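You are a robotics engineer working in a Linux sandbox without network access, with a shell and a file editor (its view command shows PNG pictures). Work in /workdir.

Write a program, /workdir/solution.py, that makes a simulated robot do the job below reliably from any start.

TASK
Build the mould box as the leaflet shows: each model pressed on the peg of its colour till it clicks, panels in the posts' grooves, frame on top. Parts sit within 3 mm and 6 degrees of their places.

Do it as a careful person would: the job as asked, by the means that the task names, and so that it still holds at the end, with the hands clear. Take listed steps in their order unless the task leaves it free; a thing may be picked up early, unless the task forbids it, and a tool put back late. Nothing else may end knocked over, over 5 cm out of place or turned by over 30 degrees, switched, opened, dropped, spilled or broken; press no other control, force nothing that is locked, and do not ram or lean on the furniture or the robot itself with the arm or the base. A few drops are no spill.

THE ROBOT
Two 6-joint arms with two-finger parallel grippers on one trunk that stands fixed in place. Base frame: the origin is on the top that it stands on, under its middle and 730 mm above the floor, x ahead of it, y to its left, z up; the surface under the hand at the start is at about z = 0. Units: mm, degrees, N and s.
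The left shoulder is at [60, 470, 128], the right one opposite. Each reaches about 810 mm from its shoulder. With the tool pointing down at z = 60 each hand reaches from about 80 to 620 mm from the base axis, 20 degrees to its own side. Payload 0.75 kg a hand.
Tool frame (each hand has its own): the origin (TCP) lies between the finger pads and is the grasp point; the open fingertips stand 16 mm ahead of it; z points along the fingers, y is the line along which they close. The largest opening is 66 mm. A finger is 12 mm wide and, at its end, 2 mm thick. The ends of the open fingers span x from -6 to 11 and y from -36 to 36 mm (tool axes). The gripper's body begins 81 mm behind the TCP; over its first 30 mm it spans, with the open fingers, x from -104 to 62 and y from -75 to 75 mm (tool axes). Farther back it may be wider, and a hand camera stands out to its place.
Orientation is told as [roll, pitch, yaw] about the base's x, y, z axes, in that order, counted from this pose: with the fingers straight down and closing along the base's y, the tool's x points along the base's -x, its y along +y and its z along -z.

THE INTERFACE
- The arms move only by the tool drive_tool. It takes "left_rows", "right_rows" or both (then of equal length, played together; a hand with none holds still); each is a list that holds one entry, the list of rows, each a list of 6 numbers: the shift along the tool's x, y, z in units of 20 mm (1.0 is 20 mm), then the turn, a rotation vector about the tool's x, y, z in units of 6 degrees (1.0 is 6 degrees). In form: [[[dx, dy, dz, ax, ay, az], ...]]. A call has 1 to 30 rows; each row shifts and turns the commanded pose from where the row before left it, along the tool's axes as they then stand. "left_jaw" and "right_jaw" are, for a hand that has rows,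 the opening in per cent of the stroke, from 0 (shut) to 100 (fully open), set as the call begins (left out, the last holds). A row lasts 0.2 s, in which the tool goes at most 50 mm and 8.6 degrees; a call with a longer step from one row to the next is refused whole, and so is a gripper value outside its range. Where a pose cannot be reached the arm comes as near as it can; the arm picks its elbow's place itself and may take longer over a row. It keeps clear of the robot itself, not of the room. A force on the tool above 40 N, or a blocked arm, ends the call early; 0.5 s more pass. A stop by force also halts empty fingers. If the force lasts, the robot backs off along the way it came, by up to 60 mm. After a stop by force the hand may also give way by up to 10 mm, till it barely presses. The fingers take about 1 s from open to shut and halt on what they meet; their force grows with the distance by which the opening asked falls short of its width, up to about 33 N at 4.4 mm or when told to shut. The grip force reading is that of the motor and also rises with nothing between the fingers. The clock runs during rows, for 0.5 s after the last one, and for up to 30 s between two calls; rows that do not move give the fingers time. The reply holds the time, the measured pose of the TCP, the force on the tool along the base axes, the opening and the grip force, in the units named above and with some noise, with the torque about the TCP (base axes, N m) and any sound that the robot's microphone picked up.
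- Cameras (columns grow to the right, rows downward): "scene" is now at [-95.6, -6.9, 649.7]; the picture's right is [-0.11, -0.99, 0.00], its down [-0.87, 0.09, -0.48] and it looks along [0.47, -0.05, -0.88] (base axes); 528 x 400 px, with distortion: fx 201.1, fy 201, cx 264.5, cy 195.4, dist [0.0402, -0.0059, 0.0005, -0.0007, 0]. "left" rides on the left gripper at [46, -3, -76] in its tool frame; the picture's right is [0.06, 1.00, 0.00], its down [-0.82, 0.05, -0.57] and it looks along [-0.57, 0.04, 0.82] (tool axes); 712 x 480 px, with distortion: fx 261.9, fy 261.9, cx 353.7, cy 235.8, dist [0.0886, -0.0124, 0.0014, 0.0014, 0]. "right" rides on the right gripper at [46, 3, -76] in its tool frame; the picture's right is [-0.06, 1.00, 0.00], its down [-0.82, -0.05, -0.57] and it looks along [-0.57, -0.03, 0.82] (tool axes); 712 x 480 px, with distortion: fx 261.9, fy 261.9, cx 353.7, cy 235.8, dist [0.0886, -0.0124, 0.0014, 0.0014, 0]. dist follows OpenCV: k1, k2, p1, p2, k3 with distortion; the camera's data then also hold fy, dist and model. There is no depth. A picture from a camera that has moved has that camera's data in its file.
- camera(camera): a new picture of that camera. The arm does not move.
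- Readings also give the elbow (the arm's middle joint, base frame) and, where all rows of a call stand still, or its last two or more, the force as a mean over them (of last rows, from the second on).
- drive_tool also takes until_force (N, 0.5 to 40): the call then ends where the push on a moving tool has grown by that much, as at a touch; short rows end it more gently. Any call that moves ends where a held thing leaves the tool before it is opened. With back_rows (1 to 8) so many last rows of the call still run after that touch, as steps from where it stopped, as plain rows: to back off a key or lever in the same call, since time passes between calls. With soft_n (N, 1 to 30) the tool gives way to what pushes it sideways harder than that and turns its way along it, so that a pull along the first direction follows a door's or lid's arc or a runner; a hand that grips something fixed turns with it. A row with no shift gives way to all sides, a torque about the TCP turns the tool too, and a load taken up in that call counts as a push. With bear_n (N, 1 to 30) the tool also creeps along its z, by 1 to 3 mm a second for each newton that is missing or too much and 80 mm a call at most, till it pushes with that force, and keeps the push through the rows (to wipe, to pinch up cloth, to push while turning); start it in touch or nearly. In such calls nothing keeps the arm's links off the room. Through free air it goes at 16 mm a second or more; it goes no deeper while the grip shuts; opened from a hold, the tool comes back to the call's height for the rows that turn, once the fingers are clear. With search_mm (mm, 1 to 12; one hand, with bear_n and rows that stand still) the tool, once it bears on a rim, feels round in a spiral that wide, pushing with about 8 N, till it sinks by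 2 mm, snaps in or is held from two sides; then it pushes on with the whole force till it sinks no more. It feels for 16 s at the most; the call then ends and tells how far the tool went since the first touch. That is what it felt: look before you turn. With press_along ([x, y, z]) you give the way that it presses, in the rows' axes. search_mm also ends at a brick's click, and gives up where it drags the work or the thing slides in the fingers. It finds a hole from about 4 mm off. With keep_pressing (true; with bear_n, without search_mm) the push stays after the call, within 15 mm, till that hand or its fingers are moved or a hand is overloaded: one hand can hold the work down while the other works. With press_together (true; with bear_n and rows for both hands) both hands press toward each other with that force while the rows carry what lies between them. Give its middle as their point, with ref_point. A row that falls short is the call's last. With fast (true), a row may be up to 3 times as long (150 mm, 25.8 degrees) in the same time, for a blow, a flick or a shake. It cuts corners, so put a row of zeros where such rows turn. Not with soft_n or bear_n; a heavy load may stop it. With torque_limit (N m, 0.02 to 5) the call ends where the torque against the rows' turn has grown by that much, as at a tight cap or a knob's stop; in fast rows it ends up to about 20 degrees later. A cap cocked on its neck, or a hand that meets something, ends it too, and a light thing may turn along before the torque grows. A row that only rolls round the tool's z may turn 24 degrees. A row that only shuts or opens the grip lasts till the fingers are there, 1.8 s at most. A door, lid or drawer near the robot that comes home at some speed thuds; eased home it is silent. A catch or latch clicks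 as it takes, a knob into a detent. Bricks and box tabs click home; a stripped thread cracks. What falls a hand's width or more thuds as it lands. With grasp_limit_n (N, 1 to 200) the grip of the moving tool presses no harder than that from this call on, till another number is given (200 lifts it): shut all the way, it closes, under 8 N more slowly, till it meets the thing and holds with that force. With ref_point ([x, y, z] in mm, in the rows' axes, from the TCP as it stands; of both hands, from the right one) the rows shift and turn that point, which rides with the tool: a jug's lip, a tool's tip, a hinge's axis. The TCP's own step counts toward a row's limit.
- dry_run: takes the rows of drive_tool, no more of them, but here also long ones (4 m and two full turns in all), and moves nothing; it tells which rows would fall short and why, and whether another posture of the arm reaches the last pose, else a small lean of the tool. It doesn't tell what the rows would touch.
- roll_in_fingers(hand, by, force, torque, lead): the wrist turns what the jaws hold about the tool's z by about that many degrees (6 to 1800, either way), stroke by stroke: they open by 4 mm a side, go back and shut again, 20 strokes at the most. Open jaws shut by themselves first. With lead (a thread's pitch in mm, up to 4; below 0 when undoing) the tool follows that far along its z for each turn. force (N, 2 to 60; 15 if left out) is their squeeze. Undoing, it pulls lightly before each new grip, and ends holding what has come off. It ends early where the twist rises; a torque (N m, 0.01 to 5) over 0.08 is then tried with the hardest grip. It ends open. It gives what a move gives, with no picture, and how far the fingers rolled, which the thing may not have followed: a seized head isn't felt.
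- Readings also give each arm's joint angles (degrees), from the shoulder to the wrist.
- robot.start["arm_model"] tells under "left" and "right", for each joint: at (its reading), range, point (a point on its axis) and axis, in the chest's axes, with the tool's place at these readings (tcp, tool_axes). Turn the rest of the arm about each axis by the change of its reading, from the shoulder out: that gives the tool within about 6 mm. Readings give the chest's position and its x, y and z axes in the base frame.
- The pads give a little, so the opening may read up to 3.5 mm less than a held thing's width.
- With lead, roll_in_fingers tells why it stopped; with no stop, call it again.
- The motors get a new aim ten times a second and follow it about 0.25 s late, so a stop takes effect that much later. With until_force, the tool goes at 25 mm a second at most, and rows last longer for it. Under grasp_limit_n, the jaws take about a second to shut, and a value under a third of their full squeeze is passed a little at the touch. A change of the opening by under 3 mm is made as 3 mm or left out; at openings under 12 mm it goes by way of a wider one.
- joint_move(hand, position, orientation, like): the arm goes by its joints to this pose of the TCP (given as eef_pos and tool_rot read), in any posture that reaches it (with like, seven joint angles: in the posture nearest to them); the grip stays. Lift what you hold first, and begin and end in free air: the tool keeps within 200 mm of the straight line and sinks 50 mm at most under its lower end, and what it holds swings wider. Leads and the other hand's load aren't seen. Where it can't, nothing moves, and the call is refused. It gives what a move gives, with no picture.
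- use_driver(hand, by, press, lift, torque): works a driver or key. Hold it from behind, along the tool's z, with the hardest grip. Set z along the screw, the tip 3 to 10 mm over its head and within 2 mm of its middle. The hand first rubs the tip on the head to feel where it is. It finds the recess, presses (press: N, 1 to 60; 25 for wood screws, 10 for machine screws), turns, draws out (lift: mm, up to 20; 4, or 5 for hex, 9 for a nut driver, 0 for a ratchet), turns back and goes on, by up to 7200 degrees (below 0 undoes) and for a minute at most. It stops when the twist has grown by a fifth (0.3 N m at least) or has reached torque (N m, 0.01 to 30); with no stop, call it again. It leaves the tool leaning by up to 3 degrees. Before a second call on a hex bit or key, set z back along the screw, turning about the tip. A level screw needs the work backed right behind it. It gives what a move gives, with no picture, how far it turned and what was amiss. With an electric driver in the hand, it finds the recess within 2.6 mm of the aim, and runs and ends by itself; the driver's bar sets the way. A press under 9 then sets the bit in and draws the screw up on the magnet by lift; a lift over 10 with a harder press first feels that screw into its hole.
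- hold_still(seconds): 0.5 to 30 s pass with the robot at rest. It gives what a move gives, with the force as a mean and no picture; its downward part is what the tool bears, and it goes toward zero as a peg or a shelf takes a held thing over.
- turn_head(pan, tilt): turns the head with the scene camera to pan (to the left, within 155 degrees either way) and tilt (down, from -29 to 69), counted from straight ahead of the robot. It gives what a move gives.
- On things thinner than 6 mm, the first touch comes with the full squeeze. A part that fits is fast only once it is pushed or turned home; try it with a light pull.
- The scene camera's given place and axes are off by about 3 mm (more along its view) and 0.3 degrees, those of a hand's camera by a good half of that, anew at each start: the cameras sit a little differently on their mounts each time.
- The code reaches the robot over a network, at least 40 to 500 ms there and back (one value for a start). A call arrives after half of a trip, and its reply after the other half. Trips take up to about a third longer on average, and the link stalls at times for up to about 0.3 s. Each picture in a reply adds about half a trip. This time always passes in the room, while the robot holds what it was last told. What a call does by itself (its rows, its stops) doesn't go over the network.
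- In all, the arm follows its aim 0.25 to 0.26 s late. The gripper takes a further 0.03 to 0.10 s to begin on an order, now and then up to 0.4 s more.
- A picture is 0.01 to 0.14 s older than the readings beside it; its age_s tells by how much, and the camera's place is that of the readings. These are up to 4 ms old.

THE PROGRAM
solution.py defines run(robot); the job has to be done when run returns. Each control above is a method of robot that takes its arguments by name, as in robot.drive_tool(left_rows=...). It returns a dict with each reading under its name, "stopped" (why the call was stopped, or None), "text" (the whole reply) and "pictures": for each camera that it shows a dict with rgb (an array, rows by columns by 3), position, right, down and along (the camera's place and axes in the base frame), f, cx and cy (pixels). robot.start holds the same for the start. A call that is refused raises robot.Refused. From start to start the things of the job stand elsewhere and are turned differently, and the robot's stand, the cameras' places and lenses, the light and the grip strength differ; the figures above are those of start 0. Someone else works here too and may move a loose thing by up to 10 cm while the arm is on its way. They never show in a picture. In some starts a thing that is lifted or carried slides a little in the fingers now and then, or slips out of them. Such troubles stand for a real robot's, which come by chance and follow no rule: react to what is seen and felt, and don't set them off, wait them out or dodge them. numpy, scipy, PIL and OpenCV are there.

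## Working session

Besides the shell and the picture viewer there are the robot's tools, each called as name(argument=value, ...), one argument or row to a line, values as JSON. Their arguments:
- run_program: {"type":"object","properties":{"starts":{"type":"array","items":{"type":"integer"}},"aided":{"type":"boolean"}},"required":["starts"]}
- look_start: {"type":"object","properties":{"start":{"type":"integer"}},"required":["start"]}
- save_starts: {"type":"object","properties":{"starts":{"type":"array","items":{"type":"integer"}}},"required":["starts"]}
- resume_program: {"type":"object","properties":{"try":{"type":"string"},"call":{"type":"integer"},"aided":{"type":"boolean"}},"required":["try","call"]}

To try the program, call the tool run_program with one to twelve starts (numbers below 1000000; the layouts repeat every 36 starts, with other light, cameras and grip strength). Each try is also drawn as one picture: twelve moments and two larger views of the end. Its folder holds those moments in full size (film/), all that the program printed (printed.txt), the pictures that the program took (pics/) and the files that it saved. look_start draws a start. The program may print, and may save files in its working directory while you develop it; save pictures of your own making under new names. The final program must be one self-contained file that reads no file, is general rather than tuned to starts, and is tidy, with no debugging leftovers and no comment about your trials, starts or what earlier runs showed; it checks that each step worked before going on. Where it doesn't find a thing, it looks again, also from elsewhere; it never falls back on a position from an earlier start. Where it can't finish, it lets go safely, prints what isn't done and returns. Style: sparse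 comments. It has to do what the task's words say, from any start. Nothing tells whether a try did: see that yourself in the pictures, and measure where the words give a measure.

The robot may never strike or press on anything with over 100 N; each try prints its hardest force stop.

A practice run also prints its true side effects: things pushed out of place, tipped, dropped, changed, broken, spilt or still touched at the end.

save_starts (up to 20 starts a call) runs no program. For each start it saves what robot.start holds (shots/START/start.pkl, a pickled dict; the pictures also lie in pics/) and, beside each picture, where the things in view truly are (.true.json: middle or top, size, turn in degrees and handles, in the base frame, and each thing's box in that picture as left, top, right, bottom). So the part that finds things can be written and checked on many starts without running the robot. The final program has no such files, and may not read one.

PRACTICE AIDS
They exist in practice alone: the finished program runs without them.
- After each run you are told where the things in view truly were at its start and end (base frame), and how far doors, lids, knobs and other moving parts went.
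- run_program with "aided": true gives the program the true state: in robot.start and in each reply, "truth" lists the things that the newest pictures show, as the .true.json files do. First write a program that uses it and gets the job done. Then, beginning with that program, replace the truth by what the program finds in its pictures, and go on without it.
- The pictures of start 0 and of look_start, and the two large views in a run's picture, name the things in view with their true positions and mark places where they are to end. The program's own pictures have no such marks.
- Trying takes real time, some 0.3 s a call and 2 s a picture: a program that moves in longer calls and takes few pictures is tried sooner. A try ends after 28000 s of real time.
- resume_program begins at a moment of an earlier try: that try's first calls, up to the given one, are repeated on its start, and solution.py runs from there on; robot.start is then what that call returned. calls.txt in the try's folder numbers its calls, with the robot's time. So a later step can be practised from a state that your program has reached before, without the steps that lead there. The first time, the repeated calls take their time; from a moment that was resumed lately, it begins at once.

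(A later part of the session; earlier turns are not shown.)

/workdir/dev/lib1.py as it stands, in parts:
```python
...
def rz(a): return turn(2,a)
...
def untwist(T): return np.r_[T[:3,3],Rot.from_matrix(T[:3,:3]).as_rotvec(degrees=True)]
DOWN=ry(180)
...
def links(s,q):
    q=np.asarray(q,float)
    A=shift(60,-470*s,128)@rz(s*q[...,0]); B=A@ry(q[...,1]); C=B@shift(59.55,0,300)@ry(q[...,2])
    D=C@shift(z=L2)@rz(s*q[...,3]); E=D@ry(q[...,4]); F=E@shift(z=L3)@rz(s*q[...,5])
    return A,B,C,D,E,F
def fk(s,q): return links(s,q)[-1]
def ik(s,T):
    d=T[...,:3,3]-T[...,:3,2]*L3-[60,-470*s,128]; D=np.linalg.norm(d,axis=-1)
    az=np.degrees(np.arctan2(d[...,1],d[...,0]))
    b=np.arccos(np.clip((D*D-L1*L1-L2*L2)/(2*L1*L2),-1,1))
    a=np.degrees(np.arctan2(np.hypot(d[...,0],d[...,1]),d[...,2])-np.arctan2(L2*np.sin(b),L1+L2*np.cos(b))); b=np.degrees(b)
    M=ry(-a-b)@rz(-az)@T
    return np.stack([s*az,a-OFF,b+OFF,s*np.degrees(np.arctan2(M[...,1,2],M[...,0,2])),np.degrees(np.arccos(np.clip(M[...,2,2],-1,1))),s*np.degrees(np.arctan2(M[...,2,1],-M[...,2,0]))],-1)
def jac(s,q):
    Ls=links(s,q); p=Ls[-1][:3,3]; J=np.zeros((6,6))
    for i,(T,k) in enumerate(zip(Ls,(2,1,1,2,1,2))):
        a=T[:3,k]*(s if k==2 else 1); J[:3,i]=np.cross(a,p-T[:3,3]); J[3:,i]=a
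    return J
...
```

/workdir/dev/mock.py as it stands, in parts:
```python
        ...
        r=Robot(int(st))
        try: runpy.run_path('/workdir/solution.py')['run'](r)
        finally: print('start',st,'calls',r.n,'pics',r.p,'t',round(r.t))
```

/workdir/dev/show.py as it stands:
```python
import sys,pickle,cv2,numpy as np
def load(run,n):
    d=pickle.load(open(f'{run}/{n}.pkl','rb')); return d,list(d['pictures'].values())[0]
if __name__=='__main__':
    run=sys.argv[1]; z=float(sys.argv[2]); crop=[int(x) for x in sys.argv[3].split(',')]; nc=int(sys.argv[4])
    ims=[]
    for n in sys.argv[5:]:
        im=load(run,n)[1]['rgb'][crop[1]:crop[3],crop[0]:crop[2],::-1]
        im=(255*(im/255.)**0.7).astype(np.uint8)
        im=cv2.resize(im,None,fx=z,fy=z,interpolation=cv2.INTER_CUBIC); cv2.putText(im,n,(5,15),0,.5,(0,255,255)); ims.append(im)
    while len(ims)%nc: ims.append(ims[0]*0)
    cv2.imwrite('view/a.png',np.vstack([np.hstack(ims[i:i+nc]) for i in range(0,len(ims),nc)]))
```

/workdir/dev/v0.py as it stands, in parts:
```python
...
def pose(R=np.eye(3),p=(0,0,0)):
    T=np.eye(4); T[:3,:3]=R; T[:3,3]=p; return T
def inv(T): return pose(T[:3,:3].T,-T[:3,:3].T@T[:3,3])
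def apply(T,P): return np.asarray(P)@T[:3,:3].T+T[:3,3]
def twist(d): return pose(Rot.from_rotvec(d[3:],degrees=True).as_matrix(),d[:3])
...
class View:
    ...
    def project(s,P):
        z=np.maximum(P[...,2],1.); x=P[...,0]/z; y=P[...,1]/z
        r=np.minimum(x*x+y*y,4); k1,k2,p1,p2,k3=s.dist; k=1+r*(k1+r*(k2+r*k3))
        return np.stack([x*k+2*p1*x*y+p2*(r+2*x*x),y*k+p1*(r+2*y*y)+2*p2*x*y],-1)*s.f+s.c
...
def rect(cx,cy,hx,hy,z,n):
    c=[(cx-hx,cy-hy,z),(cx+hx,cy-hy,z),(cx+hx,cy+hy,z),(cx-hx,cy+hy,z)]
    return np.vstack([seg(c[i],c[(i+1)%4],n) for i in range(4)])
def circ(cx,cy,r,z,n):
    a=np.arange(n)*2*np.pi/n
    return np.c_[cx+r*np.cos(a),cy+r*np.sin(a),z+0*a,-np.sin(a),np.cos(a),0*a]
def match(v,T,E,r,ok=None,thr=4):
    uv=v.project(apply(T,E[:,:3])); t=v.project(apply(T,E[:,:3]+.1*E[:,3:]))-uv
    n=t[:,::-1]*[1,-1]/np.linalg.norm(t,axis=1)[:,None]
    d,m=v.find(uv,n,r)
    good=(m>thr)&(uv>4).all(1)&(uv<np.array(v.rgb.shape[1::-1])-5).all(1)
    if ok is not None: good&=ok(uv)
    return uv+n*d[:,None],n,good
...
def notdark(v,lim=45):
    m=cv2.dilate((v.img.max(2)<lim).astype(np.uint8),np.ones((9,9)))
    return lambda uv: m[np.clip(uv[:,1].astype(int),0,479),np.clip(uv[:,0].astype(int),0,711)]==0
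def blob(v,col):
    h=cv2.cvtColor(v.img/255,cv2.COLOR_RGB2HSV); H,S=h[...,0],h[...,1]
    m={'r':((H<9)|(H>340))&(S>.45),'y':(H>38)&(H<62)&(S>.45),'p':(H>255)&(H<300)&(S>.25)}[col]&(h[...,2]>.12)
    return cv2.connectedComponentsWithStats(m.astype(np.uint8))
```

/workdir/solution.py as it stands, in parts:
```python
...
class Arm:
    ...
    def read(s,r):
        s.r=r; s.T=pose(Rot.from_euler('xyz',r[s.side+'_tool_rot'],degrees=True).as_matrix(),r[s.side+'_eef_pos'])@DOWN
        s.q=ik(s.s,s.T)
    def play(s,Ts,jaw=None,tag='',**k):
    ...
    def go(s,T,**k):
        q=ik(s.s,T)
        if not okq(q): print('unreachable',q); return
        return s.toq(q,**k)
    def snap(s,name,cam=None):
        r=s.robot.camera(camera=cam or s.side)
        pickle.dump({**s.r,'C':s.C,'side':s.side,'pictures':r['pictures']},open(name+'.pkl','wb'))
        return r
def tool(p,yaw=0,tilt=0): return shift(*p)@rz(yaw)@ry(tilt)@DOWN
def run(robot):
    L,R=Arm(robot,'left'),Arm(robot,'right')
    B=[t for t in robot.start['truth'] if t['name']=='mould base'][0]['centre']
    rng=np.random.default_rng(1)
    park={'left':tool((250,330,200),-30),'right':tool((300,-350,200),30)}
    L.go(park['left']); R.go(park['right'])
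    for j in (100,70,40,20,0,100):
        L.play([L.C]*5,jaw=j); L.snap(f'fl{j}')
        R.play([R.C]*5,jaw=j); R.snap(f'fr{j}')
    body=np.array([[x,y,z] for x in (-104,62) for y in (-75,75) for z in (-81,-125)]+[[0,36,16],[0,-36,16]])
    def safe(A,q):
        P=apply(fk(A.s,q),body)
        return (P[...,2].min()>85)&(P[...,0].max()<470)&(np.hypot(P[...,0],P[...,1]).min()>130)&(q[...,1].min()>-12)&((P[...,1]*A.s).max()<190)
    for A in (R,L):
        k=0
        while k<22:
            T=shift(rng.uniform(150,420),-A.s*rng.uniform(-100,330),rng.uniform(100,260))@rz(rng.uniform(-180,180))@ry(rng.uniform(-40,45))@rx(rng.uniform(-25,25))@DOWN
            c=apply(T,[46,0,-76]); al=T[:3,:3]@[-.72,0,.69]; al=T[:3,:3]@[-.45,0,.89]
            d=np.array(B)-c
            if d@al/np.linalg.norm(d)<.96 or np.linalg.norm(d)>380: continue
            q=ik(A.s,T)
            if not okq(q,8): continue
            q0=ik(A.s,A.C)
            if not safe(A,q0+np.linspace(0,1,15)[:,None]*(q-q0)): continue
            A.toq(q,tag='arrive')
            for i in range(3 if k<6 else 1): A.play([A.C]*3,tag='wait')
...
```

```bash
cd /workdir; cat > dev/watch.py <<'E'
import os as _os, threading as _th
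def _watchdog(sec):
    def bite():
        print('WATCHDOG', flush=True); _os._exit(3)
    t=_th.Timer(sec,bite); t.daemon=True; t.start()
E
python3 - <<'E'
s=open('solution.py').read()
s=s.replace("def run(robot):\n",open('dev/watch.py').read()+"def run(robot):\n    _watchdog(600)\n")
s=s.replace("""    for j in (100,70,40,20,0,100):
        L.play([L.C]*5,jaw=j); L.snap(f'fl{j}')
        R.play([R.C]*5,jaw=j); R.snap(f'fr{j}')
""","")
s=s.replace("        k=0\n        while k<22:\n","        k=0\n        A.go(tool((280,-A.s*100,220),0))\n        for _ in range(20000):\n            if k>=22: break\n")
open('solution.py','w').write(s)
E
for s in 0 3 16; do timeout -s INT 30 python3 dev/mock.py $s 2>&1 | tail -3 ; done
```

```text
start 0 calls 160 pics 63 t 191
start 3 calls 161 pics 63 t 205
start 16 calls 160 pics 63 t 201
```

run_program(
  starts=[0,3,16],
  aided=true,
)

```text
start 0: the program ran to its end; ended at 312 s after 223 calls; force stops 0; side effects: none; picture: runs/007_start0/film.png
truly, at the start (base frame, mm): mould base middle [295.0, -51.0, 12.0], turned -107.0 degrees; corner post middle [412.0, 218.0, 36.0], turned -131.0 degrees; corner post middle [104.0, 114.0, 36.0], turned 111.0 degrees; corner post middle [209.0, 325.0, 36.0], turned -107.0 degrees; corner post middle [428.0, 334.0, 36.0], turned -104.0 degrees; short side panel middle [246.0, 246.0, 34.0], turned -115.0 degrees; short side panel middle [278.0, 231.0, 34.0], turned -115.0 degrees; long side panel middle [311.0, 216.0, 34.0], turned -115.0 degrees; long side panel middle [344.0, 201.0, 34.0], turned -115.0 degrees; tie frame middle [349.0, -316.0, 6.0], turned -82.0 degrees; model buoy middle [184.0, -221.0, 13.0], turned 39.0 degrees; model cask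 middle [149.0, 61.0, 11.0], turned 116.0 degrees; model capstan middle [175.0, -289.0, 12.0], turned -34.0 degrees; mould box leaflet middle [555.0, 44.0, 133.0], turned -92.0 degrees; slotted block middle [295.0, 223.0, 11.0], turned -115.0 degrees; silicone tub middle [600.0, -320.0, 65.0], turned -90.0 degrees
truly, at the end (base frame, mm): mould base middle [295.0, -51.0, 12.0], turned -107.0 degrees; corner post middle [412.0, 218.0, 36.0], turned -131.0 degrees; corner post middle [104.0, 114.0, 36.0], turned 111.0 degrees; corner post middle [209.0, 325.0, 36.0], turned -107.0 degrees; corner post middle [428.0, 334.0, 36.0], turned -104.0 degrees; short side panel middle [246.0, 246.0, 34.0], turned -115.0 degrees; short side panel middle [278.0, 231.0, 34.0], turned -115.0 degrees; long side panel middle [311.0, 216.0, 34.0], turned -115.0 degrees; long side panel middle [344.0, 201.0, 34.0], turned -115.0 degrees; tie frame middle [349.0, -316.0, 6.0], turned -82.0 degrees; model buoy middle [184.0, -221.0, 13.0], turned 39.0 degrees; model cask middle [149.0, 61.0, 11.0], turned 116.0 degrees; model capstan middle [175.0, -289.0, 12.0], turned -34.0 degrees; slotted block middle [295.0, 223.0, 11.0], turned -115.0 degrees; wheelhouse roof middle [195.0, 525.0, 9.0], turned -100.0 degrees; lamp mast middle [285.0, 540.0, 27.0], turned -90.0 degrees

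start 3: the program ran to its end; ended at 314 s after 224 calls; force stops 0; side effects: none; picture: runs/007_start3/film.png
truly, at the start (base frame, mm): mould base middle [326.0, -18.0, 12.0], turned -15.0 degrees; corner post middle [223.0, 230.0, 36.0], turned 135.0 degrees; corner post middle [165.0, -78.0, 36.0], turned 128.0 degrees; corner post middle [150.0, 213.0, 36.0], turned 68.0 degrees; corner post middle [263.0, 293.0, 36.0], turned -28.0 degrees; short side panel middle [302.0, 186.0, 34.0], turned -73.0 degrees; short side panel middle [336.0, 197.0, 34.0], turned -73.0 degrees; long side panel middle [371.0, 208.0, 34.0], turned -73.0 degrees; long side panel middle [405.0, 219.0, 34.0], turned -73.0 degrees; tie frame middle [408.0, -265.0, 6.0], turned -105.0 degrees; model buoy middle [126.0, -183.0, 13.0], turned 117.0 degrees; model cask middle [156.0, -376.0, 11.0], turned 123.0 degrees; model capstan middle [284.0, -275.0, 12.0], turned 91.0 degrees; slotted block middle [354.0, 202.0, 11.0], turned -73.0 degrees; mould box leaflet middle [617.0, 1.0, 133.0], turned -89.0 degrees; silicone tub middle [650.0, -370.0, 65.0], turned -90.0 degrees
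truly, at the end (base frame, mm): mould base middle [326.0, -18.0, 12.0], turned -15.0 degrees; corner post middle [223.0, 230.0, 36.0], turned 135.0 degrees; corner post middle [165.0, -78.0, 36.0], turned 128.0 degrees; corner post middle [150.0, 213.0, 36.0], turned 68.0 degrees; corner post middle [263.0, 293.0, 36.0], turned -28.0 degrees; short side panel middle [302.0, 186.0, 34.0], turned -73.0 degrees; short side panel middle [336.0, 197.0, 34.0], turned -73.0 degrees; long side panel middle [371.0, 208.0, 34.0], turned -73.0 degrees; long side panel middle [405.0, 219.0, 34.0], turned -73.0 degrees; tie frame middle [408.0, -265.0, 6.0], turned -105.0 degrees; model buoy middle [126.0, -183.0, 13.0], turned 117.0 degrees; model cask middle [156.0, -376.0, 11.0], turned 123.0 degrees; model capstan middle [284.0, -275.0, 12.0], turned 91.0 degrees; wheelhouse roof middle [245.0, 475.0, 9.0], turned -100.0 degrees; slotted block middle [354.0, 202.0, 11.0], turned -73.0 degrees; lamp mast middle [335.0, 490.0, 27.0], turned -90.0 degrees

start 16: the program ran to its end; ended at 342 s after 223 calls; force stops 0; side effects: none; picture: runs/007_start16/film.png
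truly, at the start (base frame, mm): mould base middle [310.0, -16.0, 12.0], turned -80.0 degrees; corner post middle [435.0, -57.0, 36.0], turned -92.0 degrees; corner post middle [254.0, 159.0, 36.0], turned 30.0 degrees; corner post middle [40.0, 189.0, 36.0], turned 26.0 degrees; corner post middle [288.0, 298.0, 36.0], turned -144.0 degrees; short side panel middle [312.0, 198.0, 34.0], turned -105.0 degrees; short side panel middle [346.0, 189.0, 34.0], turned -105.0 degrees; long side panel middle [381.0, 180.0, 34.0], turned -105.0 degrees; long side panel middle [416.0, 170.0, 34.0], turned -105.0 degrees; tie frame middle [342.0, -294.0, 6.0], turned -96.0 degrees; model buoy middle [222.0, -401.0, 13.0], turned -73.0 degrees; model cask middle [180.0, -195.0, 11.0], turned -69.0 degrees; model capstan middle [233.0, -179.0, 12.0], turned -136.0 degrees; slotted block middle [364.0, 184.0, 11.0], turned -105.0 degrees; mould box leaflet middle [598.0, -88.0, 133.0], turned -87.0 degrees; silicone tub middle [650.0, -370.0, 65.0], turned -90.0 degrees
truly, at the end (base frame, mm): mould base middle [310.0, -16.0, 12.0], turned -80.0 degrees; corner post middle [435.0, -57.0, 36.0], turned -92.0 degrees; corner post middle [254.0, 159.0, 36.0], turned 30.0 degrees; corner post middle [40.0, 189.0, 36.0], turned 26.0 degrees; corner post middle [288.0, 298.0, 36.0], turned -144.0 degrees; short side panel middle [312.0, 198.0, 34.0], turned -105.0 degrees; short side panel middle [346.0, 189.0, 34.0], turned -105.0 degrees; long side panel middle [381.0, 180.0, 34.0], turned -105.0 degrees; long side panel middle [416.0, 170.0, 34.0], turned -105.0 degrees; tie frame middle [342.0, -294.0, 6.0], turned -96.0 degrees; model buoy middle [222.0, -401.0, 13.0],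 turned -73.0 degrees; model cask middle [180.0, -195.0, 11.0], turned -69.0 degrees; model capstan middle [233.0, -179.0, 12.0], turned -136.0 degrees; wheelhouse roof middle [245.0, 475.0, 9.0], turned -100.0 degrees; lamp mast middle [335.0, 490.0, 27.0], turned -90.0 degrees; slotted block middle [364.0, 184.0, 11.0], turned -105.0 degrees
```

```bash
cd /workdir; ls runs; python3 dev/show.py runs/006_start3 1.1 0,130,712,480 2 fl100 fl70 fl40 fl0 fr100 fr20
```

```text
002_start1
004_start0
005_start0
006_start0
006_start16
006_start3
007_start0
007_start16
007_start3
```

View /workdir/view/a.png

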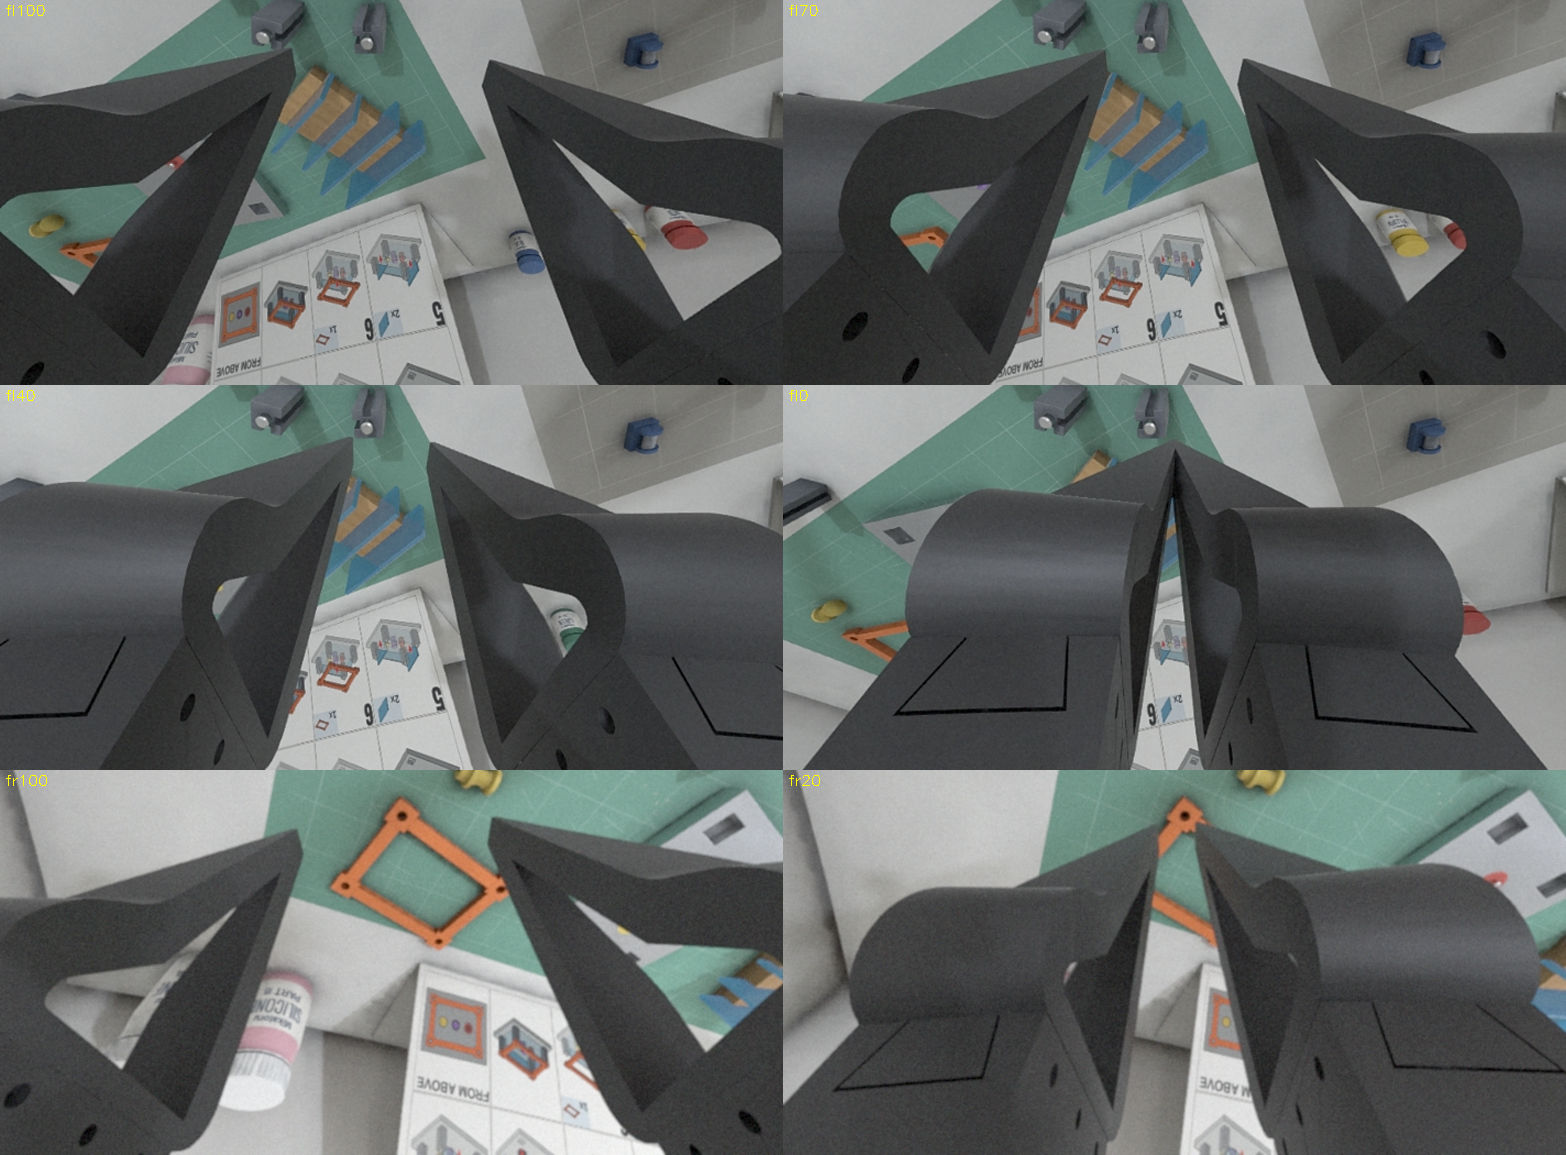

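```bash
cd /workdir; for s in 0 3 16; do ls -l --time-style=full-iso runs/007_start$s/right0.pkl runs/007_start$s/log.pkl | cut -c30-; done; cat > dev/fric.py <<'E'
from lib1 import *
for st in (0,16):
  LG=pickle.load(open(f'runs/007_start{st}/log.pkl','rb'))
  for side,s in (('right',1),('left',-1)):
    E,TQ=[],[]
    for e in LG:
        if e['side']!=side or e['tag']!='wait': continue
        r=e['r']; q=ik(s,e['T']); dq=ik(s,e['C'])-q
        w=np.r_[np.array(r[side+'_mean force'])/1000,r[side+'_moment']]
        E.append(dq); TQ.append(jac(s,q).T@w)
    E,TQ=np.array(E),np.array(TQ)
    print(st,side,'K Nm/deg',(E*TQ).sum(0)/(E*E).sum(0),'corr',[round(np.corrcoef(E[:,j],TQ[:,j])[0,1],2) for j in range(6)],'sd',E.std(0))
LG=pickle.load(open(f'runs/007_start0/log.pkl','rb'))
prev=None
for e in LG[3:24]:
    s=1; q=ik(s,e['T']); c=ik(s,e['C'])
    print(e['tag'],e['r']['time'],'c-q',c-q,'moved',(c-prev).round(0) if prev is not None and e['tag']=='arrive' else ''); prev=c
st=[e for e in LG if e['tag']=='step']
for e in st[:12]+st[24:]:
    print(e['r']['time'],e['C'][:3,3]-st[0]['C'][:3,3],e['T'][:3,3]-st[0]['T'][:3,3],ik(1,e['C'])-ik(1,e['T']))
E
python3 dev/fric.py
```

```text
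689 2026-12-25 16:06:39.742282976 +0000 runs/007_start0/log.pkl
154 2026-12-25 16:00:05.602286808 +0000 runs/007_start0/right0.pkl
186 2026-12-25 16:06:36.894283004 +0000 runs/007_start3/log.pkl
166 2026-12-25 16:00:08.088324107 +0000 runs/007_start3/right0.pkl
615 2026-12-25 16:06:42.270282952 +0000 runs/007_start16/log.pkl
168 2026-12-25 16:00:09.215091767 +0000 runs/007_start16/right0.pkl
0 right K Nm/deg [ 0.06  0.09 -2.95 -0.12  0.26 -0.03] corr [np.float64(-0.04), np.float64(0.42), np.float64(-0.45), np.float64(-0.36), np.float64(0.23), np.float64(-0.34)] sd [0.18 0.79 0.36 0.21 0.24 0.22]
0 left K Nm/deg [-1.23  0.12 -2.34  0.03  1.11 -0.04] corr [np.float64(-0.41), np.float64(0.31), np.float64(-0.62), np.float64(-0.03), np.float64(0.25), np.float64(-0.48)] sd [0.14 0.96 0.63 0.17 0.38 0.29]
16 right K Nm/deg [ 0.14 -0.05 -6.42 -0.05  0.64 -0.03] corr [np.float64(-0.22), np.float64(0.29), np.float64(-0.8), np.float64(-0.36), np.float64(0.11), np.float64(-0.5)] sd [0.13 0.8  0.35 0.25 0.18 0.23]
16 left K Nm/deg [-0.34  0.05 -4.85 -0.1   0.5  -0.04] corr [np.float64(-0.06), np.float64(0.14), np.float64(-0.78), np.float64(-0.45), np.float64(0.19), np.float64(-0.25)] sd [0.14 1.01 0.43 0.27 0.35 0.24]
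arrive 7.6 c-q [ 0.19 -1.35  0.53  0.08 -0.34 -0.02] moved 
wait 8.9 c-q [ 0.17 -1.07  0.06  0.08 -0.15 -0.04] moved 
wait 10.1 c-q [ 0.17 -1.03  0.01  0.08 -0.14 -0.04] moved 
wait 11.4 c-q [ 0.16 -1.01 -0.02  0.08 -0.13 -0.05] moved 
arrive 16.5 c-q [-0.03  0.53 -0.25  0.31  0.02 -0.23] moved [   2.   41.  -56.  -14.   23. -161.]
wait 17.7 c-q [-0.06  0.34 -0.05  0.33 -0.04 -0.06] moved 
wait 19.0 c-q [-0.05  0.29  0.06  0.33 -0.1  -0.04] moved 
wait 20.2 c-q [-0.06  0.25  0.15  0.34 -0.15 -0.03] moved 
arrive 24.3 c-q [-0.29 -1.24  0.49  0.9  -0.38 -0.31] moved [  1. -38.  57.  22. -32. 114.]
wait 25.6 c-q [-0.27 -0.98  0.06  0.72 -0.14 -0.4 ] moved 
wait 26.8 c-q [-0.28 -0.96  0.08  0.73 -0.17 -0.42] moved 
wait 28.1 c-q [-0.29 -0.94  0.07  0.73 -0.19 -0.43] moved 
arrive 32.0 c-q [-0.27  0.65 -0.45  0.62 -0.08  0.3 ] moved [ -8.  10. -21.   9.   8. 105.]
wait 33.2 c-q [-0.24  0.58 -0.32  0.52 -0.14  0.14] moved 
wait 34.5 c-q [-0.23  0.51 -0.18  0.52 -0.2   0.12] moved 
wait 35.7 c-q [-0.26  0.54 -0.2   0.58 -0.12  0.09] moved 
arrive 37.8 c-q [-0.29 -1.07  0.68  0.29 -0.51 -0.48] moved [ -3. -23.  34.  -1. -11. -49.]
wait 39.0 c-q [-0.23 -0.88  0.43  0.25 -0.48 -0.29] moved 
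wait 40.3 c-q [-0.22 -0.87  0.4   0.24 -0.46 -0.28] moved 
wait 41.5 c-q [-0.25 -0.77  0.28  0.32 -0.32 -0.31] moved 
arrive 43.8 c-q [-0.02  0.66 -0.28  0.7  -0.01  0.22] moved [  1.  27. -40.   9.  19.  47.]
139.7 [0. 0. 0.] [0. 0. 0.] [-0.02  0.72 -0.53  0.21  0.03  0.04]
140.8 [1. 0. 0.] [0.  0.3 0. ] [-0.11  0.8  -0.67  0.14  0.15 -0.04]
141.8 [2. 0. 0.] [ 0.2  0.7 -1.1] [-0.26  0.72 -0.74  0.21  0.24 -0.19]
142.9 [4. 0. 0.] [1.9 1.5 0.3] [-0.3   0.7  -0.45  0.14  0.03 -0.22]
144.2 [6. 0. 0.] [4.4 1.5 0.8] [-0.27  0.62 -0.23  0.21 -0.17 -0.11]
145.4 [8. 0. 0.] [6.6 0.8 0.4] [-0.21  0.72 -0.47  0.21 -0.03 -0.04]
146.8 [7. 0. 0.] [6.8 0.9 0.6] [-0.09  0.6  -0.23  0.21 -0.15  0.08]
147.8 [6. 0. 0.] [6.8 1.  0.6] [ 0.02  0.49 -0.06  0.21 -0.21  0.18]
148.8 [5. 0. 0.] [6.7 1.  0.4] [ 0.12  0.4   0.05  0.21 -0.22  0.28]
149.9 [3. 0. 0.] [4.4 1.9 0.3] [ 0.03  0.26  0.25  0.21 -0.29  0.1 ]
151.2 [1. 0. 0.] [ 2.1  1.7 -1.4] [ 0.01  0.07  0.22  0.22 -0.35  0.07]
152.5 [-1.  0.  0.] [ 0.8  2.  -1.7] [ 0.07 -0.16  0.52  0.22 -0.57  0.13]
168.0 [-1.  0.  1.] [-1.3  2.8 -7.4] [-0.21 -0.96  0.48  0.23 -0.58 -0.15]
169.1 [-1.  0.  2.] [-1.5  1.9 -8. ] [-0.19 -0.93  0.13  0.24 -0.4  -0.12]
170.1 [-1.  0.  3.] [-1.4  1.9 -8. ] [-0.18 -0.98  0.01  0.24 -0.23 -0.11]
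171.1 [-1.  0.  5.] [-1.5  1.4 -7.7] [-0.16 -1.03 -0.24  0.24 -0.07 -0.1 ]
172.4 [-1.  0.  7.] [-1.7  1.2 -6.5] [-0.18 -1.1  -0.29  0.24 -0.09 -0.11]
173.7 [-1.  0.  9.] [-1.3  1.7 -4.3] [-0.16 -1.11 -0.23  0.24  0.   -0.09]
174.9 [-1.  0.  8.] [-1.2  1.8 -3.8] [-0.15 -1.09  0.03  0.24 -0.28 -0.08]
176.0 [-1.  0.  7.] [-1.3  1.8 -3.5] [-0.16 -0.94  0.04  0.24 -0.3  -0.09]
177.1 [-1.  0.  6.] [-1.3  1.8 -3.3] [-0.16 -0.9   0.21  0.24 -0.51 -0.09]
178.1 [-1.  0.  4.] [-0.6  2.9 -3.4] [-0.14 -0.9   0.58  0.23 -0.6  -0.07]
179.4 [-1.  0.  2.] [-0.6  3.1 -4.5] [-0.15 -0.81  0.61  0.23 -0.58 -0.09]
180.7 [-1.  0.  0.] [-0.4  3.3 -4.7] [-0.14 -0.7   0.79  0.23 -0.72 -0.07]
```

```bash
cd /workdir; cat > dev/calset.py <<'E'
from v0 import *
import itertools,glob,os
def model(g,T):
    return np.vstack([rect(0,0,95,75,0,30)]+[rect(a*70,b*50,11.5,11.5,0,8) for a in(-1,1) for b in(-1,1)]+[circ(k*38,0,12,.4,30) for k in(-1,0,1)])
E=model(0,0)
def quick(v,T,radii,ok):
    for r in radii:
        q,n,k=match(v,T,E,r,ok); P=E[k,:3]; q=q[k]; n=n[k]
        s=least_squares(lambda x:np.r_[((v.project(apply(T@twist(x),P))-q)*n).sum(1),x*.05],np.zeros(6),loss='cauchy',f_scale=max(.3,r/6),max_nfev=8)
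        T=T@twist(s.x)
    return T,(abs(s.fun[:-6])<.5).mean(),k.sum()
out=[]
for st,(x,y,yaw) in {0:(295,-51,-107),3:(326,-18,-15),16:(310,-16,-80)}.items():
    Twb=pose(rz(yaw),(x,y,14))
    for n in [f'{s}{k}' for s in('right','left') for k in range(22)]+[f's_{k}' for k in range(19)]:
        d,pic=load(f'runs/007_start{st}',n); v=View(pic)
        T=inv(v.T)@Twb; P=np.array([[-38,0,0],[0,0,0],[38,0,0.]]); uv=v.project(apply(T,P)); C=[]
        for c,u in zip('rpy',uv):
            _,_,s_,ce=blob(v,c); ce=ce[1:][s_[1:,4]>25]; C.append([c for c in ce if np.linalg.norm(c-u)<60])
        tr=[np.array(t) for t in itertools.product(*C)]
        if not tr: print(st,n,'none'); continue
        Q=min(tr,key=lambda t:(t-uv).std(0).sum()+.1*np.linalg.norm((t-uv).mean(0)))
        s=least_squares(lambda x:np.r_[(v.project(apply(T@twist(x),P))-Q).ravel(),x*.2],np.zeros(6)); T=T@twist(s.x)
        T,inl,cnt=quick(v,T,[12,8,8,5,3,2,2],notdark(v))
        if inl<.7: print(st,n,'poor',inl,cnt); continue
        out.append(dict(st=st,n=n,side=d['side'],d={k:v for k,v in d.items() if k!='pictures'},cam=v.T,Tcb=T,Twb=Twb,inl=inl))
pickle.dump(out,open('dev/calset.pkl','wb')); print(len(out))
E
time timeout 500 python3 dev/calset.py
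```

```text
0 right9 none
0 left20 none
3 right2 none
3 right4 none
3 right12 none
184
real	0m20.325s
user	0m20.105s
sys	0m1.462s
```

```bash
cd /workdir; cat > dev/calfit.py <<'E'
from lib1 import *
from scipy.optimize import least_squares
D=pickle.load(open('dev/calset.pkl','rb'))
def grav(s,q):
    # gravity torque (N m) about each joint for point masses
    Ls=links(s,q); pts=[(apply(Ls[1],[20,0,220]),.8,1),(apply(Ls[2],[0,0,130]),.6,2),(apply(Ls[3],[0,0,-40]),.4,3),(apply(Ls[5],[-10,0,-110]),.7,5)]
    t=np.zeros(6)
    for i,(T,k) in enumerate(zip(Ls,(2,1,1,2,1,2))):
        a=T[:3,k]*(s if k==2 else 1)
        t[i]=sum(a@np.cross((p-T[:3,3])/1000,[0,0,-9.81*m]) for p,m,j in pts if j>=i)
    return t
for st in (0,3,16):
  for side,s in (('right',1),('left',-1)):
    S=[e for e in D if e['st']==st and e['side']==side and e['n'][0]!='s']
    for e in S:
        d=e['d']; T=pose(Rot.from_euler('xyz',d[side+'_tool_rot'],degrees=True).as_matrix(),d[side+'_eef_pos'])@DOWN
        e['q']=ik(s,T); e['X']=inv(T)@e['cam']; e['g']=grav(s,e['q']); e['dq']=ik(s,d['C'])-e['q']
    X=S[0]['X']
    def res(x,mode):
        out=[]
        for e in S:
            q=e['q']+x[:6]
            if mode>=1: q=q+x[18:24]*e['g']
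            if mode>=2: q=q+x[24:30]*np.tanh(e['g']/.05)
            if mode>=3: q=q+x[30:36]*np.tanh(e['dq']/.1)
            Tb=fk(s,q)@X@twist(x[6:12])@e['Tcb']
            out.append(untwist(inv(e['Twb']@twist(x[12:18]))@Tb)*[1,1,1,4,4,4])
        return np.r_[np.concatenate(out),x[:6]*.1,x[6:12]*[.3,.3,.3,3,3,3],x[12:18]*[3,3,1,100,100,3],x[18:]*.3]
    for mode in range(4):
        r=least_squares(res,np.zeros(36),args=(mode,),loss='soft_l1'); f=r.fun[:6*len(S)].reshape(-1,6)/[1,1,1,4,4,4]
        print(st,side,mode,'rms',f.std(0),'off',r.x[:6], ('g',r.x[18:24]) if mode>=1 else '')
    print('     cam',r.x[6:12],'base',r.x[12:18],'sgn g',r.x[24:30],'back',r.x[30:36])
E
time timeout 550 python3 dev/calfit.py | sed 's/array//g'
```

```text
0 right 0 rms [0.25 0.31 0.46 0.1  0.09 0.07] off [ 1.98  0.33 -0.05 -2.35 -2.58 -1.57] 
0 right 1 rms [0.31 0.47 0.29 0.11 0.11 0.07] off [ 1.97 -0.97 -0.25 -2.4  -2.58 -1.34] ('g', ([-0.  ,  0.09,  0.23,  0.65, -0.14, -0.32]))
0 right 2 rms [0.29 0.46 0.3  0.11 0.11 0.07] off [ 1.98 -0.88 -0.23 -2.41 -2.57 -1.33] ('g', ([ 0.  ,  0.09,  0.23,  0.48,  0.49, -0.03]))
0 right 3 rms [0.29 0.39 0.26 0.11 0.09 0.07] off [ 1.98 -0.97 -0.77 -2.43 -2.62 -1.27] ('g', ([ 0.  ,  0.11,  0.4 ,  0.25,  0.36, -0.01]))
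     cam [ 3.14 -1.68 -0.96  0.05 -0.08 -0.08] base [-0.18  0.08  0.91 -0.   -0.    1.05] sgn g [ 0.   -0.11 -0.09  0.06 -0.08  0.  ] back [-0.03 -0.04 -0.02  0.   -0.04  0.06]
0 left 0 rms [0.27 0.58 0.35 0.07 0.07 0.05] off [-1.71 -0.34  0.11  2.31  2.39  0.34] 
0 left 1 rms [0.26 0.54 0.32 0.08 0.08 0.05] off [-1.71 -0.18  0.3   2.32  2.41  0.31] ('g', ([-0.  , -0.02, -0.06,  0.06,  0.21, -0.79]))
0 left 2 rms [0.27 0.53 0.31 0.07 0.08 0.05] off [-1.72 -0.17  0.27  2.32  2.41  0.33] ('g', ([ 0.  , -0.02, -0.06,  0.19,  0.43, -0.  ]))
0 left 3 rms [0.25 0.47 0.28 0.08 0.08 0.05] off [-1.73 -0.15  0.38  2.37  2.4   0.27] ('g', ([ 0.  , -0.02, -0.09,  0.22,  0.5 ,  0.01]))
     cam [-0.66  0.31  0.91 -0.26  0.06  0.05] base [-0.03 -0.07  0.5   0.    0.    1.35] sgn g [-0.   -0.02  0.04 -0.03 -0.04 -0.12] back [-0.02  0.02  0.04 -0.05  0.02 -0.02]
3 right 0 rms [0.31 0.27 0.51 0.12 0.11 0.06] off [-0.39  0.32 -0.19  0.04  0.95  3.34] 
3 right 1 rms [0.32 0.26 0.31 0.12 0.13 0.05] off [-0.39  0.67 -0.13  0.05  0.96  3.33] ('g', ([-0.  , -0.03, -0.04, -0.12, -0.03,  0.34]))
3 right 2 rms [0.29 0.26 0.32 0.11 0.12 0.06] off [-0.39  0.6  -0.26  0.05  0.95  3.31] ('g', ([-0.  , -0.03, -0.  ,  0.52, -0.25, -0.01]))
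3 right 3 rms [0.3  0.25 0.29 0.11 0.12 0.06] off [-0.4   0.64 -0.29  0.07  0.96  3.33] ('g', ([-0.  , -0.04,  0.  ,  0.59, -0.27, -0.  ]))
     cam [-1.32  0.96  0.41  0.17  0.12  0.1 ] base [-0.03 -0.1   0.13  0.    0.   -0.01] sgn g [-0.    0.07 -0.03 -0.08  0.04  0.08] back [-0.01  0.02  0.01 -0.02  0.    0.02]
3 left 0 rms [0.27 0.2  0.26 0.1  0.09 0.04] off [-0.43 -0.21  0.4   1.37 -0.57 -4.97] 
3 left 1 rms [0.26 0.19 0.21 0.1  0.09 0.04] off [-0.43 -0.46  0.35  1.37 -0.59 -4.96] ('g', ([0.  , 0.02, 0.03, 0.15, 0.01, 1.21]))
3 left 2 rms [0.26 0.19 0.21 0.1  0.08 0.04] off [-0.43 -0.42  0.32  1.36 -0.58 -4.96] ('g', ([-0.  ,  0.02,  0.03,  0.2 ,  0.01, -0.01]))
3 left 3 rms [0.25 0.19 0.21 0.1  0.08 0.04] off [-0.43 -0.42  0.36  1.37 -0.58 -4.96] ('g', ([ 0.  ,  0.02,  0.02,  0.19,  0.06, -0.01]))
     cam [-0.58 -1.73  0.27  0.04  0.14  0.11] base [ 0.09 -0.11  0.83  0.    0.    0.1 ] sgn g [ 0.   -0.05  0.04  0.    0.01  0.12] back [-0.01  0.01  0.01 -0.01  0.02  0.01]
16 right 0 rms [0.2  0.31 0.62 0.1  0.08 0.04] off [-0.9   0.07  0.38  0.75  1.21 -3.29] 
16 right 1 rms [0.23 0.33 0.34 0.11 0.1  0.05] off [-0.9   0.56 -0.58  0.76  1.22 -3.37] ('g', ([ 0.  , -0.04,  0.2 , -0.29, -0.33,  0.04]))
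16 right 2 rms [0.22 0.32 0.33 0.11 0.1  0.05] off [-0.9   0.52 -0.65  0.76  1.21 -3.39] ('g', ([ 0.  , -0.04,  0.24,  0.03, -0.71, -0.  ]))
16 right 3 rms [0.2  0.31 0.33 0.11 0.1  0.04] off [-0.91  0.5  -0.86  0.77  1.2  -3.4 ] ('g', ([-0.  , -0.04,  0.3 ,  0.  , -0.67, -0.  ]))
     cam [ 0.71  1.27 -0.48  0.05  0.08  0.04] base [ 0.12 -0.12  0.05  0.    0.   -0.18] sgn g [-0.    0.06 -0.1  -0.04  0.06  0.01] back [-0.01 -0.    0.01 -0.01  0.02  0.02]
16 left 0 rms [0.19 0.3  0.18 0.06 0.08 0.05] off [ 0.95  0.14  0.1  -1.79 -1.04 -1.32] 
16 left 1 rms [0.18 0.28 0.18 0.06 0.09 0.05] off [ 0.95  0.05 -0.13 -1.79 -1.05 -1.3 ] ('g', ([0.  , 0.01, 0.07, 0.06, 0.04, 0.11]))
16 left 2 rms [0.17 0.29 0.18 0.06 0.09 0.05] off [ 0.95  0.04 -0.11 -1.8  -1.04 -1.3 ] ('g', ([ 0.  ,  0.01,  0.07,  0.01,  0.14, -0.  ]))
16 left 3 rms [0.16 0.27 0.18 0.06 0.08 0.05] off [ 0.96  0.07 -0.22 -1.81 -1.05 -1.28] ('g', ([-0.  ,  0.  ,  0.1 ,  0.01,  0.15, -0.  ]))
     cam [ 0.18 -0.01  0.04  0.21 -0.1  -0.07] base [ 0.06  0.03  0.49 -0.    0.   -0.07] sgn g [-0.    0.01 -0.02  0.01 -0.03  0.02] back [-0.    0.   -0.01  0.01  0.01  0.  ]
real	1m14.041s
user	1m14.094s
sys	0m0.105s
```

```bash
cd /workdir
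cat > dev/fric2.py <<'E'
from lib1 import *
exec(open('dev/calfit.py').read().split('for st in')[0].split("D=pickle")[1].split('\n',1)[1])
for st in (0,3,16):
  LG=pickle.load(open(f'runs/007_start{st}/log.pkl','rb'))
  for side,s in (('right',1),('left',-1)):
    L=[e for e in LG if e['side']==side]
    rows=[]
    for a,b,c in zip(L,L[1:],L[2:]):
        if b['tag']=='arrive':
            mv=ik(s,b['C'])-ik(s,a['C']); q=ik(s,c['T'])
            rows.append((mv,ik(s,b['C'])-ik(s,b['T']),ik(s,c['C'])-q,grav(s,q),np.delete(c['r'][side+'_joint angles'],2)-q))
    mv,e0,e1,g,jq=map(np.array,zip(*rows))
    out=''
    for j in range(6):
        k=abs(mv[:,j])>3
        A=np.c_[np.sign(mv[k,j]),np.ones(k.sum())]
        x=np.linalg.lstsq(A,e1[k,j],rcond=None)[0]; x0=np.linalg.lstsq(A,e0[k,j],rcond=None)[0]
        A2=np.c_[A,g[k,j]-g[k,j].mean(),A[:,0]*(abs(g[k,j])-abs(g[k,j]).mean())]; x2=np.linalg.lstsq(A2,e1[k,j],rcond=None)[0]
        out+=f' | d{x[0]:.2f}({x0[0]:.2f}) b{x[1]:+.2f} s{(A@x-e1[k,j]).std():.2f}'+(f' g{x2[2]:+.2f},{x2[3]:+.2f} s{(A2@x2-e1[k,j]).std():.2f}' if j in(1,2) else '')
    print(st,side[0],out)
print(jq.mean(0),jq.std(0))
E
python3 dev/fric2.py
```

```text
0 r  | d0.14(0.19) b-0.16 s0.17 | d0.78(0.91) b-0.33 s0.35 g-0.21,+0.07 s0.22 | d0.29(0.49) b+0.08 s0.35 g-1.64,-0.61 s0.33 | d0.11(0.19) b+0.43 s0.13 | d0.19(0.30) b-0.26 s0.23 | d0.11(0.24) b-0.08 s0.23
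0 l  | d0.07(0.12) b-0.03 s0.13 | d0.89(0.99) b-0.48 s0.50 g-0.23,-0.06 s0.41 | d0.36(0.54) b+0.09 s0.54 g-0.10,+1.48 s0.51 | d-0.04(0.09) b+0.28 s0.21 | d0.16(0.25) b-0.09 s0.38 | d0.19(0.34) b-0.13 s0.28
3 r  | d0.13(0.16) b-0.26 s0.13 | d0.85(0.99) b-0.45 s0.30 g-0.18,+0.03 s0.21 | d0.35(0.59) b-0.05 s0.36 g-0.21,+0.77 s0.35 | d0.10(0.18) b+0.46 s0.13 | d0.16(0.24) b+0.00 s0.31 | d0.15(0.27) b-0.35 s0.23
3 l  | d0.04(0.09) b+0.02 s0.11 | d0.77(0.88) b-0.17 s0.23 g-0.14,+0.02 s0.17 | d0.33(0.53) b-0.03 s0.41 g-1.30,+1.80 s0.34 | d-0.06(0.07) b+0.12 s0.18 | d0.26(0.40) b+0.01 s0.29 | d0.29(0.43) b+0.07 s0.23
16 r  | d0.10(0.15) b-0.09 s0.10 | d0.78(0.92) b-0.39 s0.26 g-0.16,+0.07 s0.11 | d0.33(0.52) b-0.02 s0.23 g-0.76,-0.77 s0.21 | d0.17(0.24) b+0.31 s0.17 | d0.09(0.18) b+0.00 s0.19 | d0.14(0.27) b-0.21 s0.20
16 l  | d0.10(0.15) b+0.08 s0.11 | d1.01(1.11) b-0.16 s0.24 g-0.23,+0.12 s0.12 | d0.42(0.57) b-0.09 s0.22 g-0.52,-0.03 s0.21 | d0.13(0.22) b+0.21 s0.25 | d0.27(0.37) b-0.10 s0.21 | d0.14(0.29) b+0.04 s0.23
[ 0.01  0.01 -0.04  0.01  0.03 -0.04] [0.03 0.05 0.08 0.07 0.07 0.1 ]
```

```bash
cd /workdir; cat > dev/fric3.py <<'E'
from lib1 import *
from scipy.optimize import least_squares
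exec(open('dev/calfit.py').read().split('for st in')[0].split("D=pickle")[1].split('\n',1)[1])
for st in (0,3,16):
  LG=pickle.load(open(f'runs/007_start{st}/log.pkl','rb'))
  S=pickle.load(open(f'shots/{st}/start.pkl','rb'))
  for side,s in (('right',1),('left',-1)):
    C0=pose(Rot.from_euler('xyz',S[side+'_tool_rot'],degrees=True).as_matrix(),S[side+'_eef_pos'])
    L=[e for e in LG if e['side']==side]
    rows=[]
    for a,b,c in zip(L,L[1:],L[2:]):
        if b['tag']=='arrive':
            mv=ik(s,b['C'])-ik(s,a['C']); q=ik(s,c['T'])
            rows.append((mv,b['C'],ik(s,b['T']),q,grav(s,q)))
    mv,C,q0,q,g=map(np.array,zip(*rows)); k=abs(mv)>4
    def res(x,q):
        dq=ik(s,C0@twist(x[:6])@inv(C0)@C)-q
        return np.r_[((dq-np.sign(mv)*x[6:12]-x[12:18]*g)*k).ravel(),x[:3]*.003,x[12:]*.03]
    r=least_squares(res,np.zeros(18),args=(q,)); r0=least_squares(res,np.zeros(18),args=(q0,))
    print(st,side[0],'G',r.x[:6],S[side+'_tool_rot'],'\n    d',r.x[6:12],'d0',r0.x[6:12],'g',r.x[12:],'sd',r.fun[:len(q)*6].reshape(-1,6).std(0))
    if st==16 and s==1:
        G=C0@twist(r.x[:6])@inv(C0)
        for e in [e for e in LG if e['tag']=='step'][::1][:12]+[e for e in LG if e['tag']=='step'][24:]: print('     ',ik(1,G@e['C'])-ik(1,e['T']),ik(1,e['T']))
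E
python3 dev/fric3.py
```

```text
0 r G [-0.42  0.42 12.31  1.29 -1.4   0.93] [-0.4, 0.5, 0.0] 
    d [ 0.13  0.99  0.14 -0.09 -0.02 -3.79] d0 [0.22 1.13 0.64 0.22 0.3  0.3 ] g [ 0.   -0.31  0.09  1.53 -1.76  4.98] sd [ 0.35  0.49  0.76  1.33  0.75 12.8 ]
0 l G [ 0.36 -0.27  4.88 -0.56 -0.63  0.1 ] [0.5, 0.4, -0.1] 
    d [0.08 1.08 0.67 0.01 0.3  0.19] d0 [0.13 1.15 0.82 0.08 0.4  0.33] g [-0.   -0.08 -0.13 -0.28 -0.51 -4.04] sd [0.1  0.29 0.31 0.18 0.28 0.25]
3 r G [ 2.21  1.71 10.05  0.68 -1.5   1.2 ] [-0.5, 0.5, 0.1] 
    d [ 0.12  0.98  0.3  -0.08  0.03 -2.5 ] d0 [0.19 1.23 0.66 0.13 0.25 0.27] g [  0.    -0.22  -0.07  -0.29  -0.88 104.49] sd [ 0.33  0.74  1.2   1.19  0.56 11.79]
3 l G [ 0.4   1.2  11.69 -1.37 -1.62 -1.29] [0.7, 0.5, 0.0] 
    d [ 0.05  0.88 -0.06  0.13 -0.35 -1.18] d0 [0.1  0.99 0.71 0.11 0.42 0.39] g [  -0.     -0.23    0.02   -1.37   -2.73 -111.48] sd [0.46 0.4  0.8  0.8  0.53 7.05]
16 r G [  4.67   4.37 -15.12  -2.68   0.5    1.34] [-0.5, 0.5, 0.1] 
    d [-0.09  0.24  0.25 -0.19 -0.04 -2.75] d0 [0.17 1.13 0.51 0.18 0.21 0.31] g [  0.     0.28  -0.07   1.78   2.74 114.21] sd [ 0.37  0.79  1.19  1.23  0.57 11.66]
      [ 0.14  2.92 -0.51 -0.53  0.57 -1.46] [64.11 30.74 63.86 -0.21 85.05 44.42]
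      [ 0.06  3.02 -0.68 -0.53  0.64 -1.45] [64.1  30.75 63.84 -0.21 85.06 44.31]
      [-0.    3.02 -0.68 -0.54  0.49 -1.41] [64.06 30.85 63.65 -0.21 85.29 44.17]
      [-0.05  2.95 -0.62 -0.55  0.5  -1.56] [63.91 31.14 63.22 -0.21 85.43 44.12]
      [-0.02  3.07 -0.84 -0.56  0.6  -1.53] [63.68 31.24 63.06 -0.21 85.48 43.89]
      [ 0.    2.98 -0.77 -0.56  0.62 -1.51] [63.46 31.56 62.6  -0.21 85.62 43.68]
      [ 0.11  2.8  -0.45 -0.56  0.48 -1.4 ] [63.45 31.62 62.48 -0.21 85.69 43.67]
      [ 0.21  2.66 -0.22 -0.56  0.39 -1.29] [63.45 31.65 62.44 -0.21 85.69 43.66]
      [ 0.31  2.57 -0.14 -0.55  0.39 -1.2 ] [63.45 31.63 62.54 -0.21 85.61 43.67]
      [ 0.38  2.36  0.16 -0.47  0.23 -1.13] [63.58 31.61 62.62 -0.28 85.62 43.8 ]
      [ 0.4   2.08  0.04 -0.53  0.29 -1.1 ] [63.75 31.68 63.12 -0.22 85.41 43.97]
      [ 0.36  1.91  0.2  -0.52  0.31 -1.14] [63.99 31.64 63.33 -0.22 85.24 44.2 ]
      [-0.02  1.02 -0.06 -0.51  0.46 -1.43] [64.37 32.51 63.42 -0.22 85.27 44.49]
      [-0.03  1.01 -0.19 -0.44  0.52 -1.45] [64.39 32.5  63.39 -0.3  85.38 44.51]
      [-0.    1.06 -0.45 -0.43  0.59 -1.42] [64.36 32.43 63.49 -0.3  85.49 44.48]
      [ 0.01  1.03 -0.61 -0.43  0.64 -1.41] [64.35 32.43 63.32 -0.3  85.81 44.47]
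      [ 0.02  1.12 -0.91 -0.43  0.72 -1.5 ] [64.34 32.32 63.28 -0.3  86.1  44.55]
      [ 0.03  1.11 -0.63 -0.43  0.58 -1.49] [64.33 32.3  62.66 -0.3  86.59 44.54]
      [ 0.02  1.21 -0.49 -0.44  0.49 -1.5 ] [64.34 32.21 62.69 -0.29 86.51 44.55]
      [ 0.03  1.22 -0.27 -0.44  0.26 -1.49] [64.33 32.22 62.64 -0.3  86.55 44.54]
      [ 0.03  1.25 -0.09 -0.44  0.19 -1.49] [64.33 32.2  62.63 -0.29 86.44 44.54]
      [ 0.02  1.22  0.19 -0.44  0.22 -1.5 ] [64.34 32.26 62.68 -0.29 86.05 44.56]
      [-0.01  1.33  0.29 -0.37  0.22 -1.53] [64.36 32.18 62.91 -0.36 85.69 44.59]
      [ 0.04  1.3   0.51 -0.44  0.11 -1.47] [64.31 32.25 63.02 -0.29 85.44 44.53]
16 l G [ 0.87  0.1   2.47  0.27 -0.47 -1.19] [0.6, 0.5, 0.0] 
    d [ 0.08  1.    0.05  0.04 -0.   -0.84] d0 [0.19 1.25 0.61 0.16 0.41 0.34] g [   0.     -0.05   -0.06    0.06    1.94 -100.23] sd [0.24 0.31 0.7  0.68 0.71 5.51]
```

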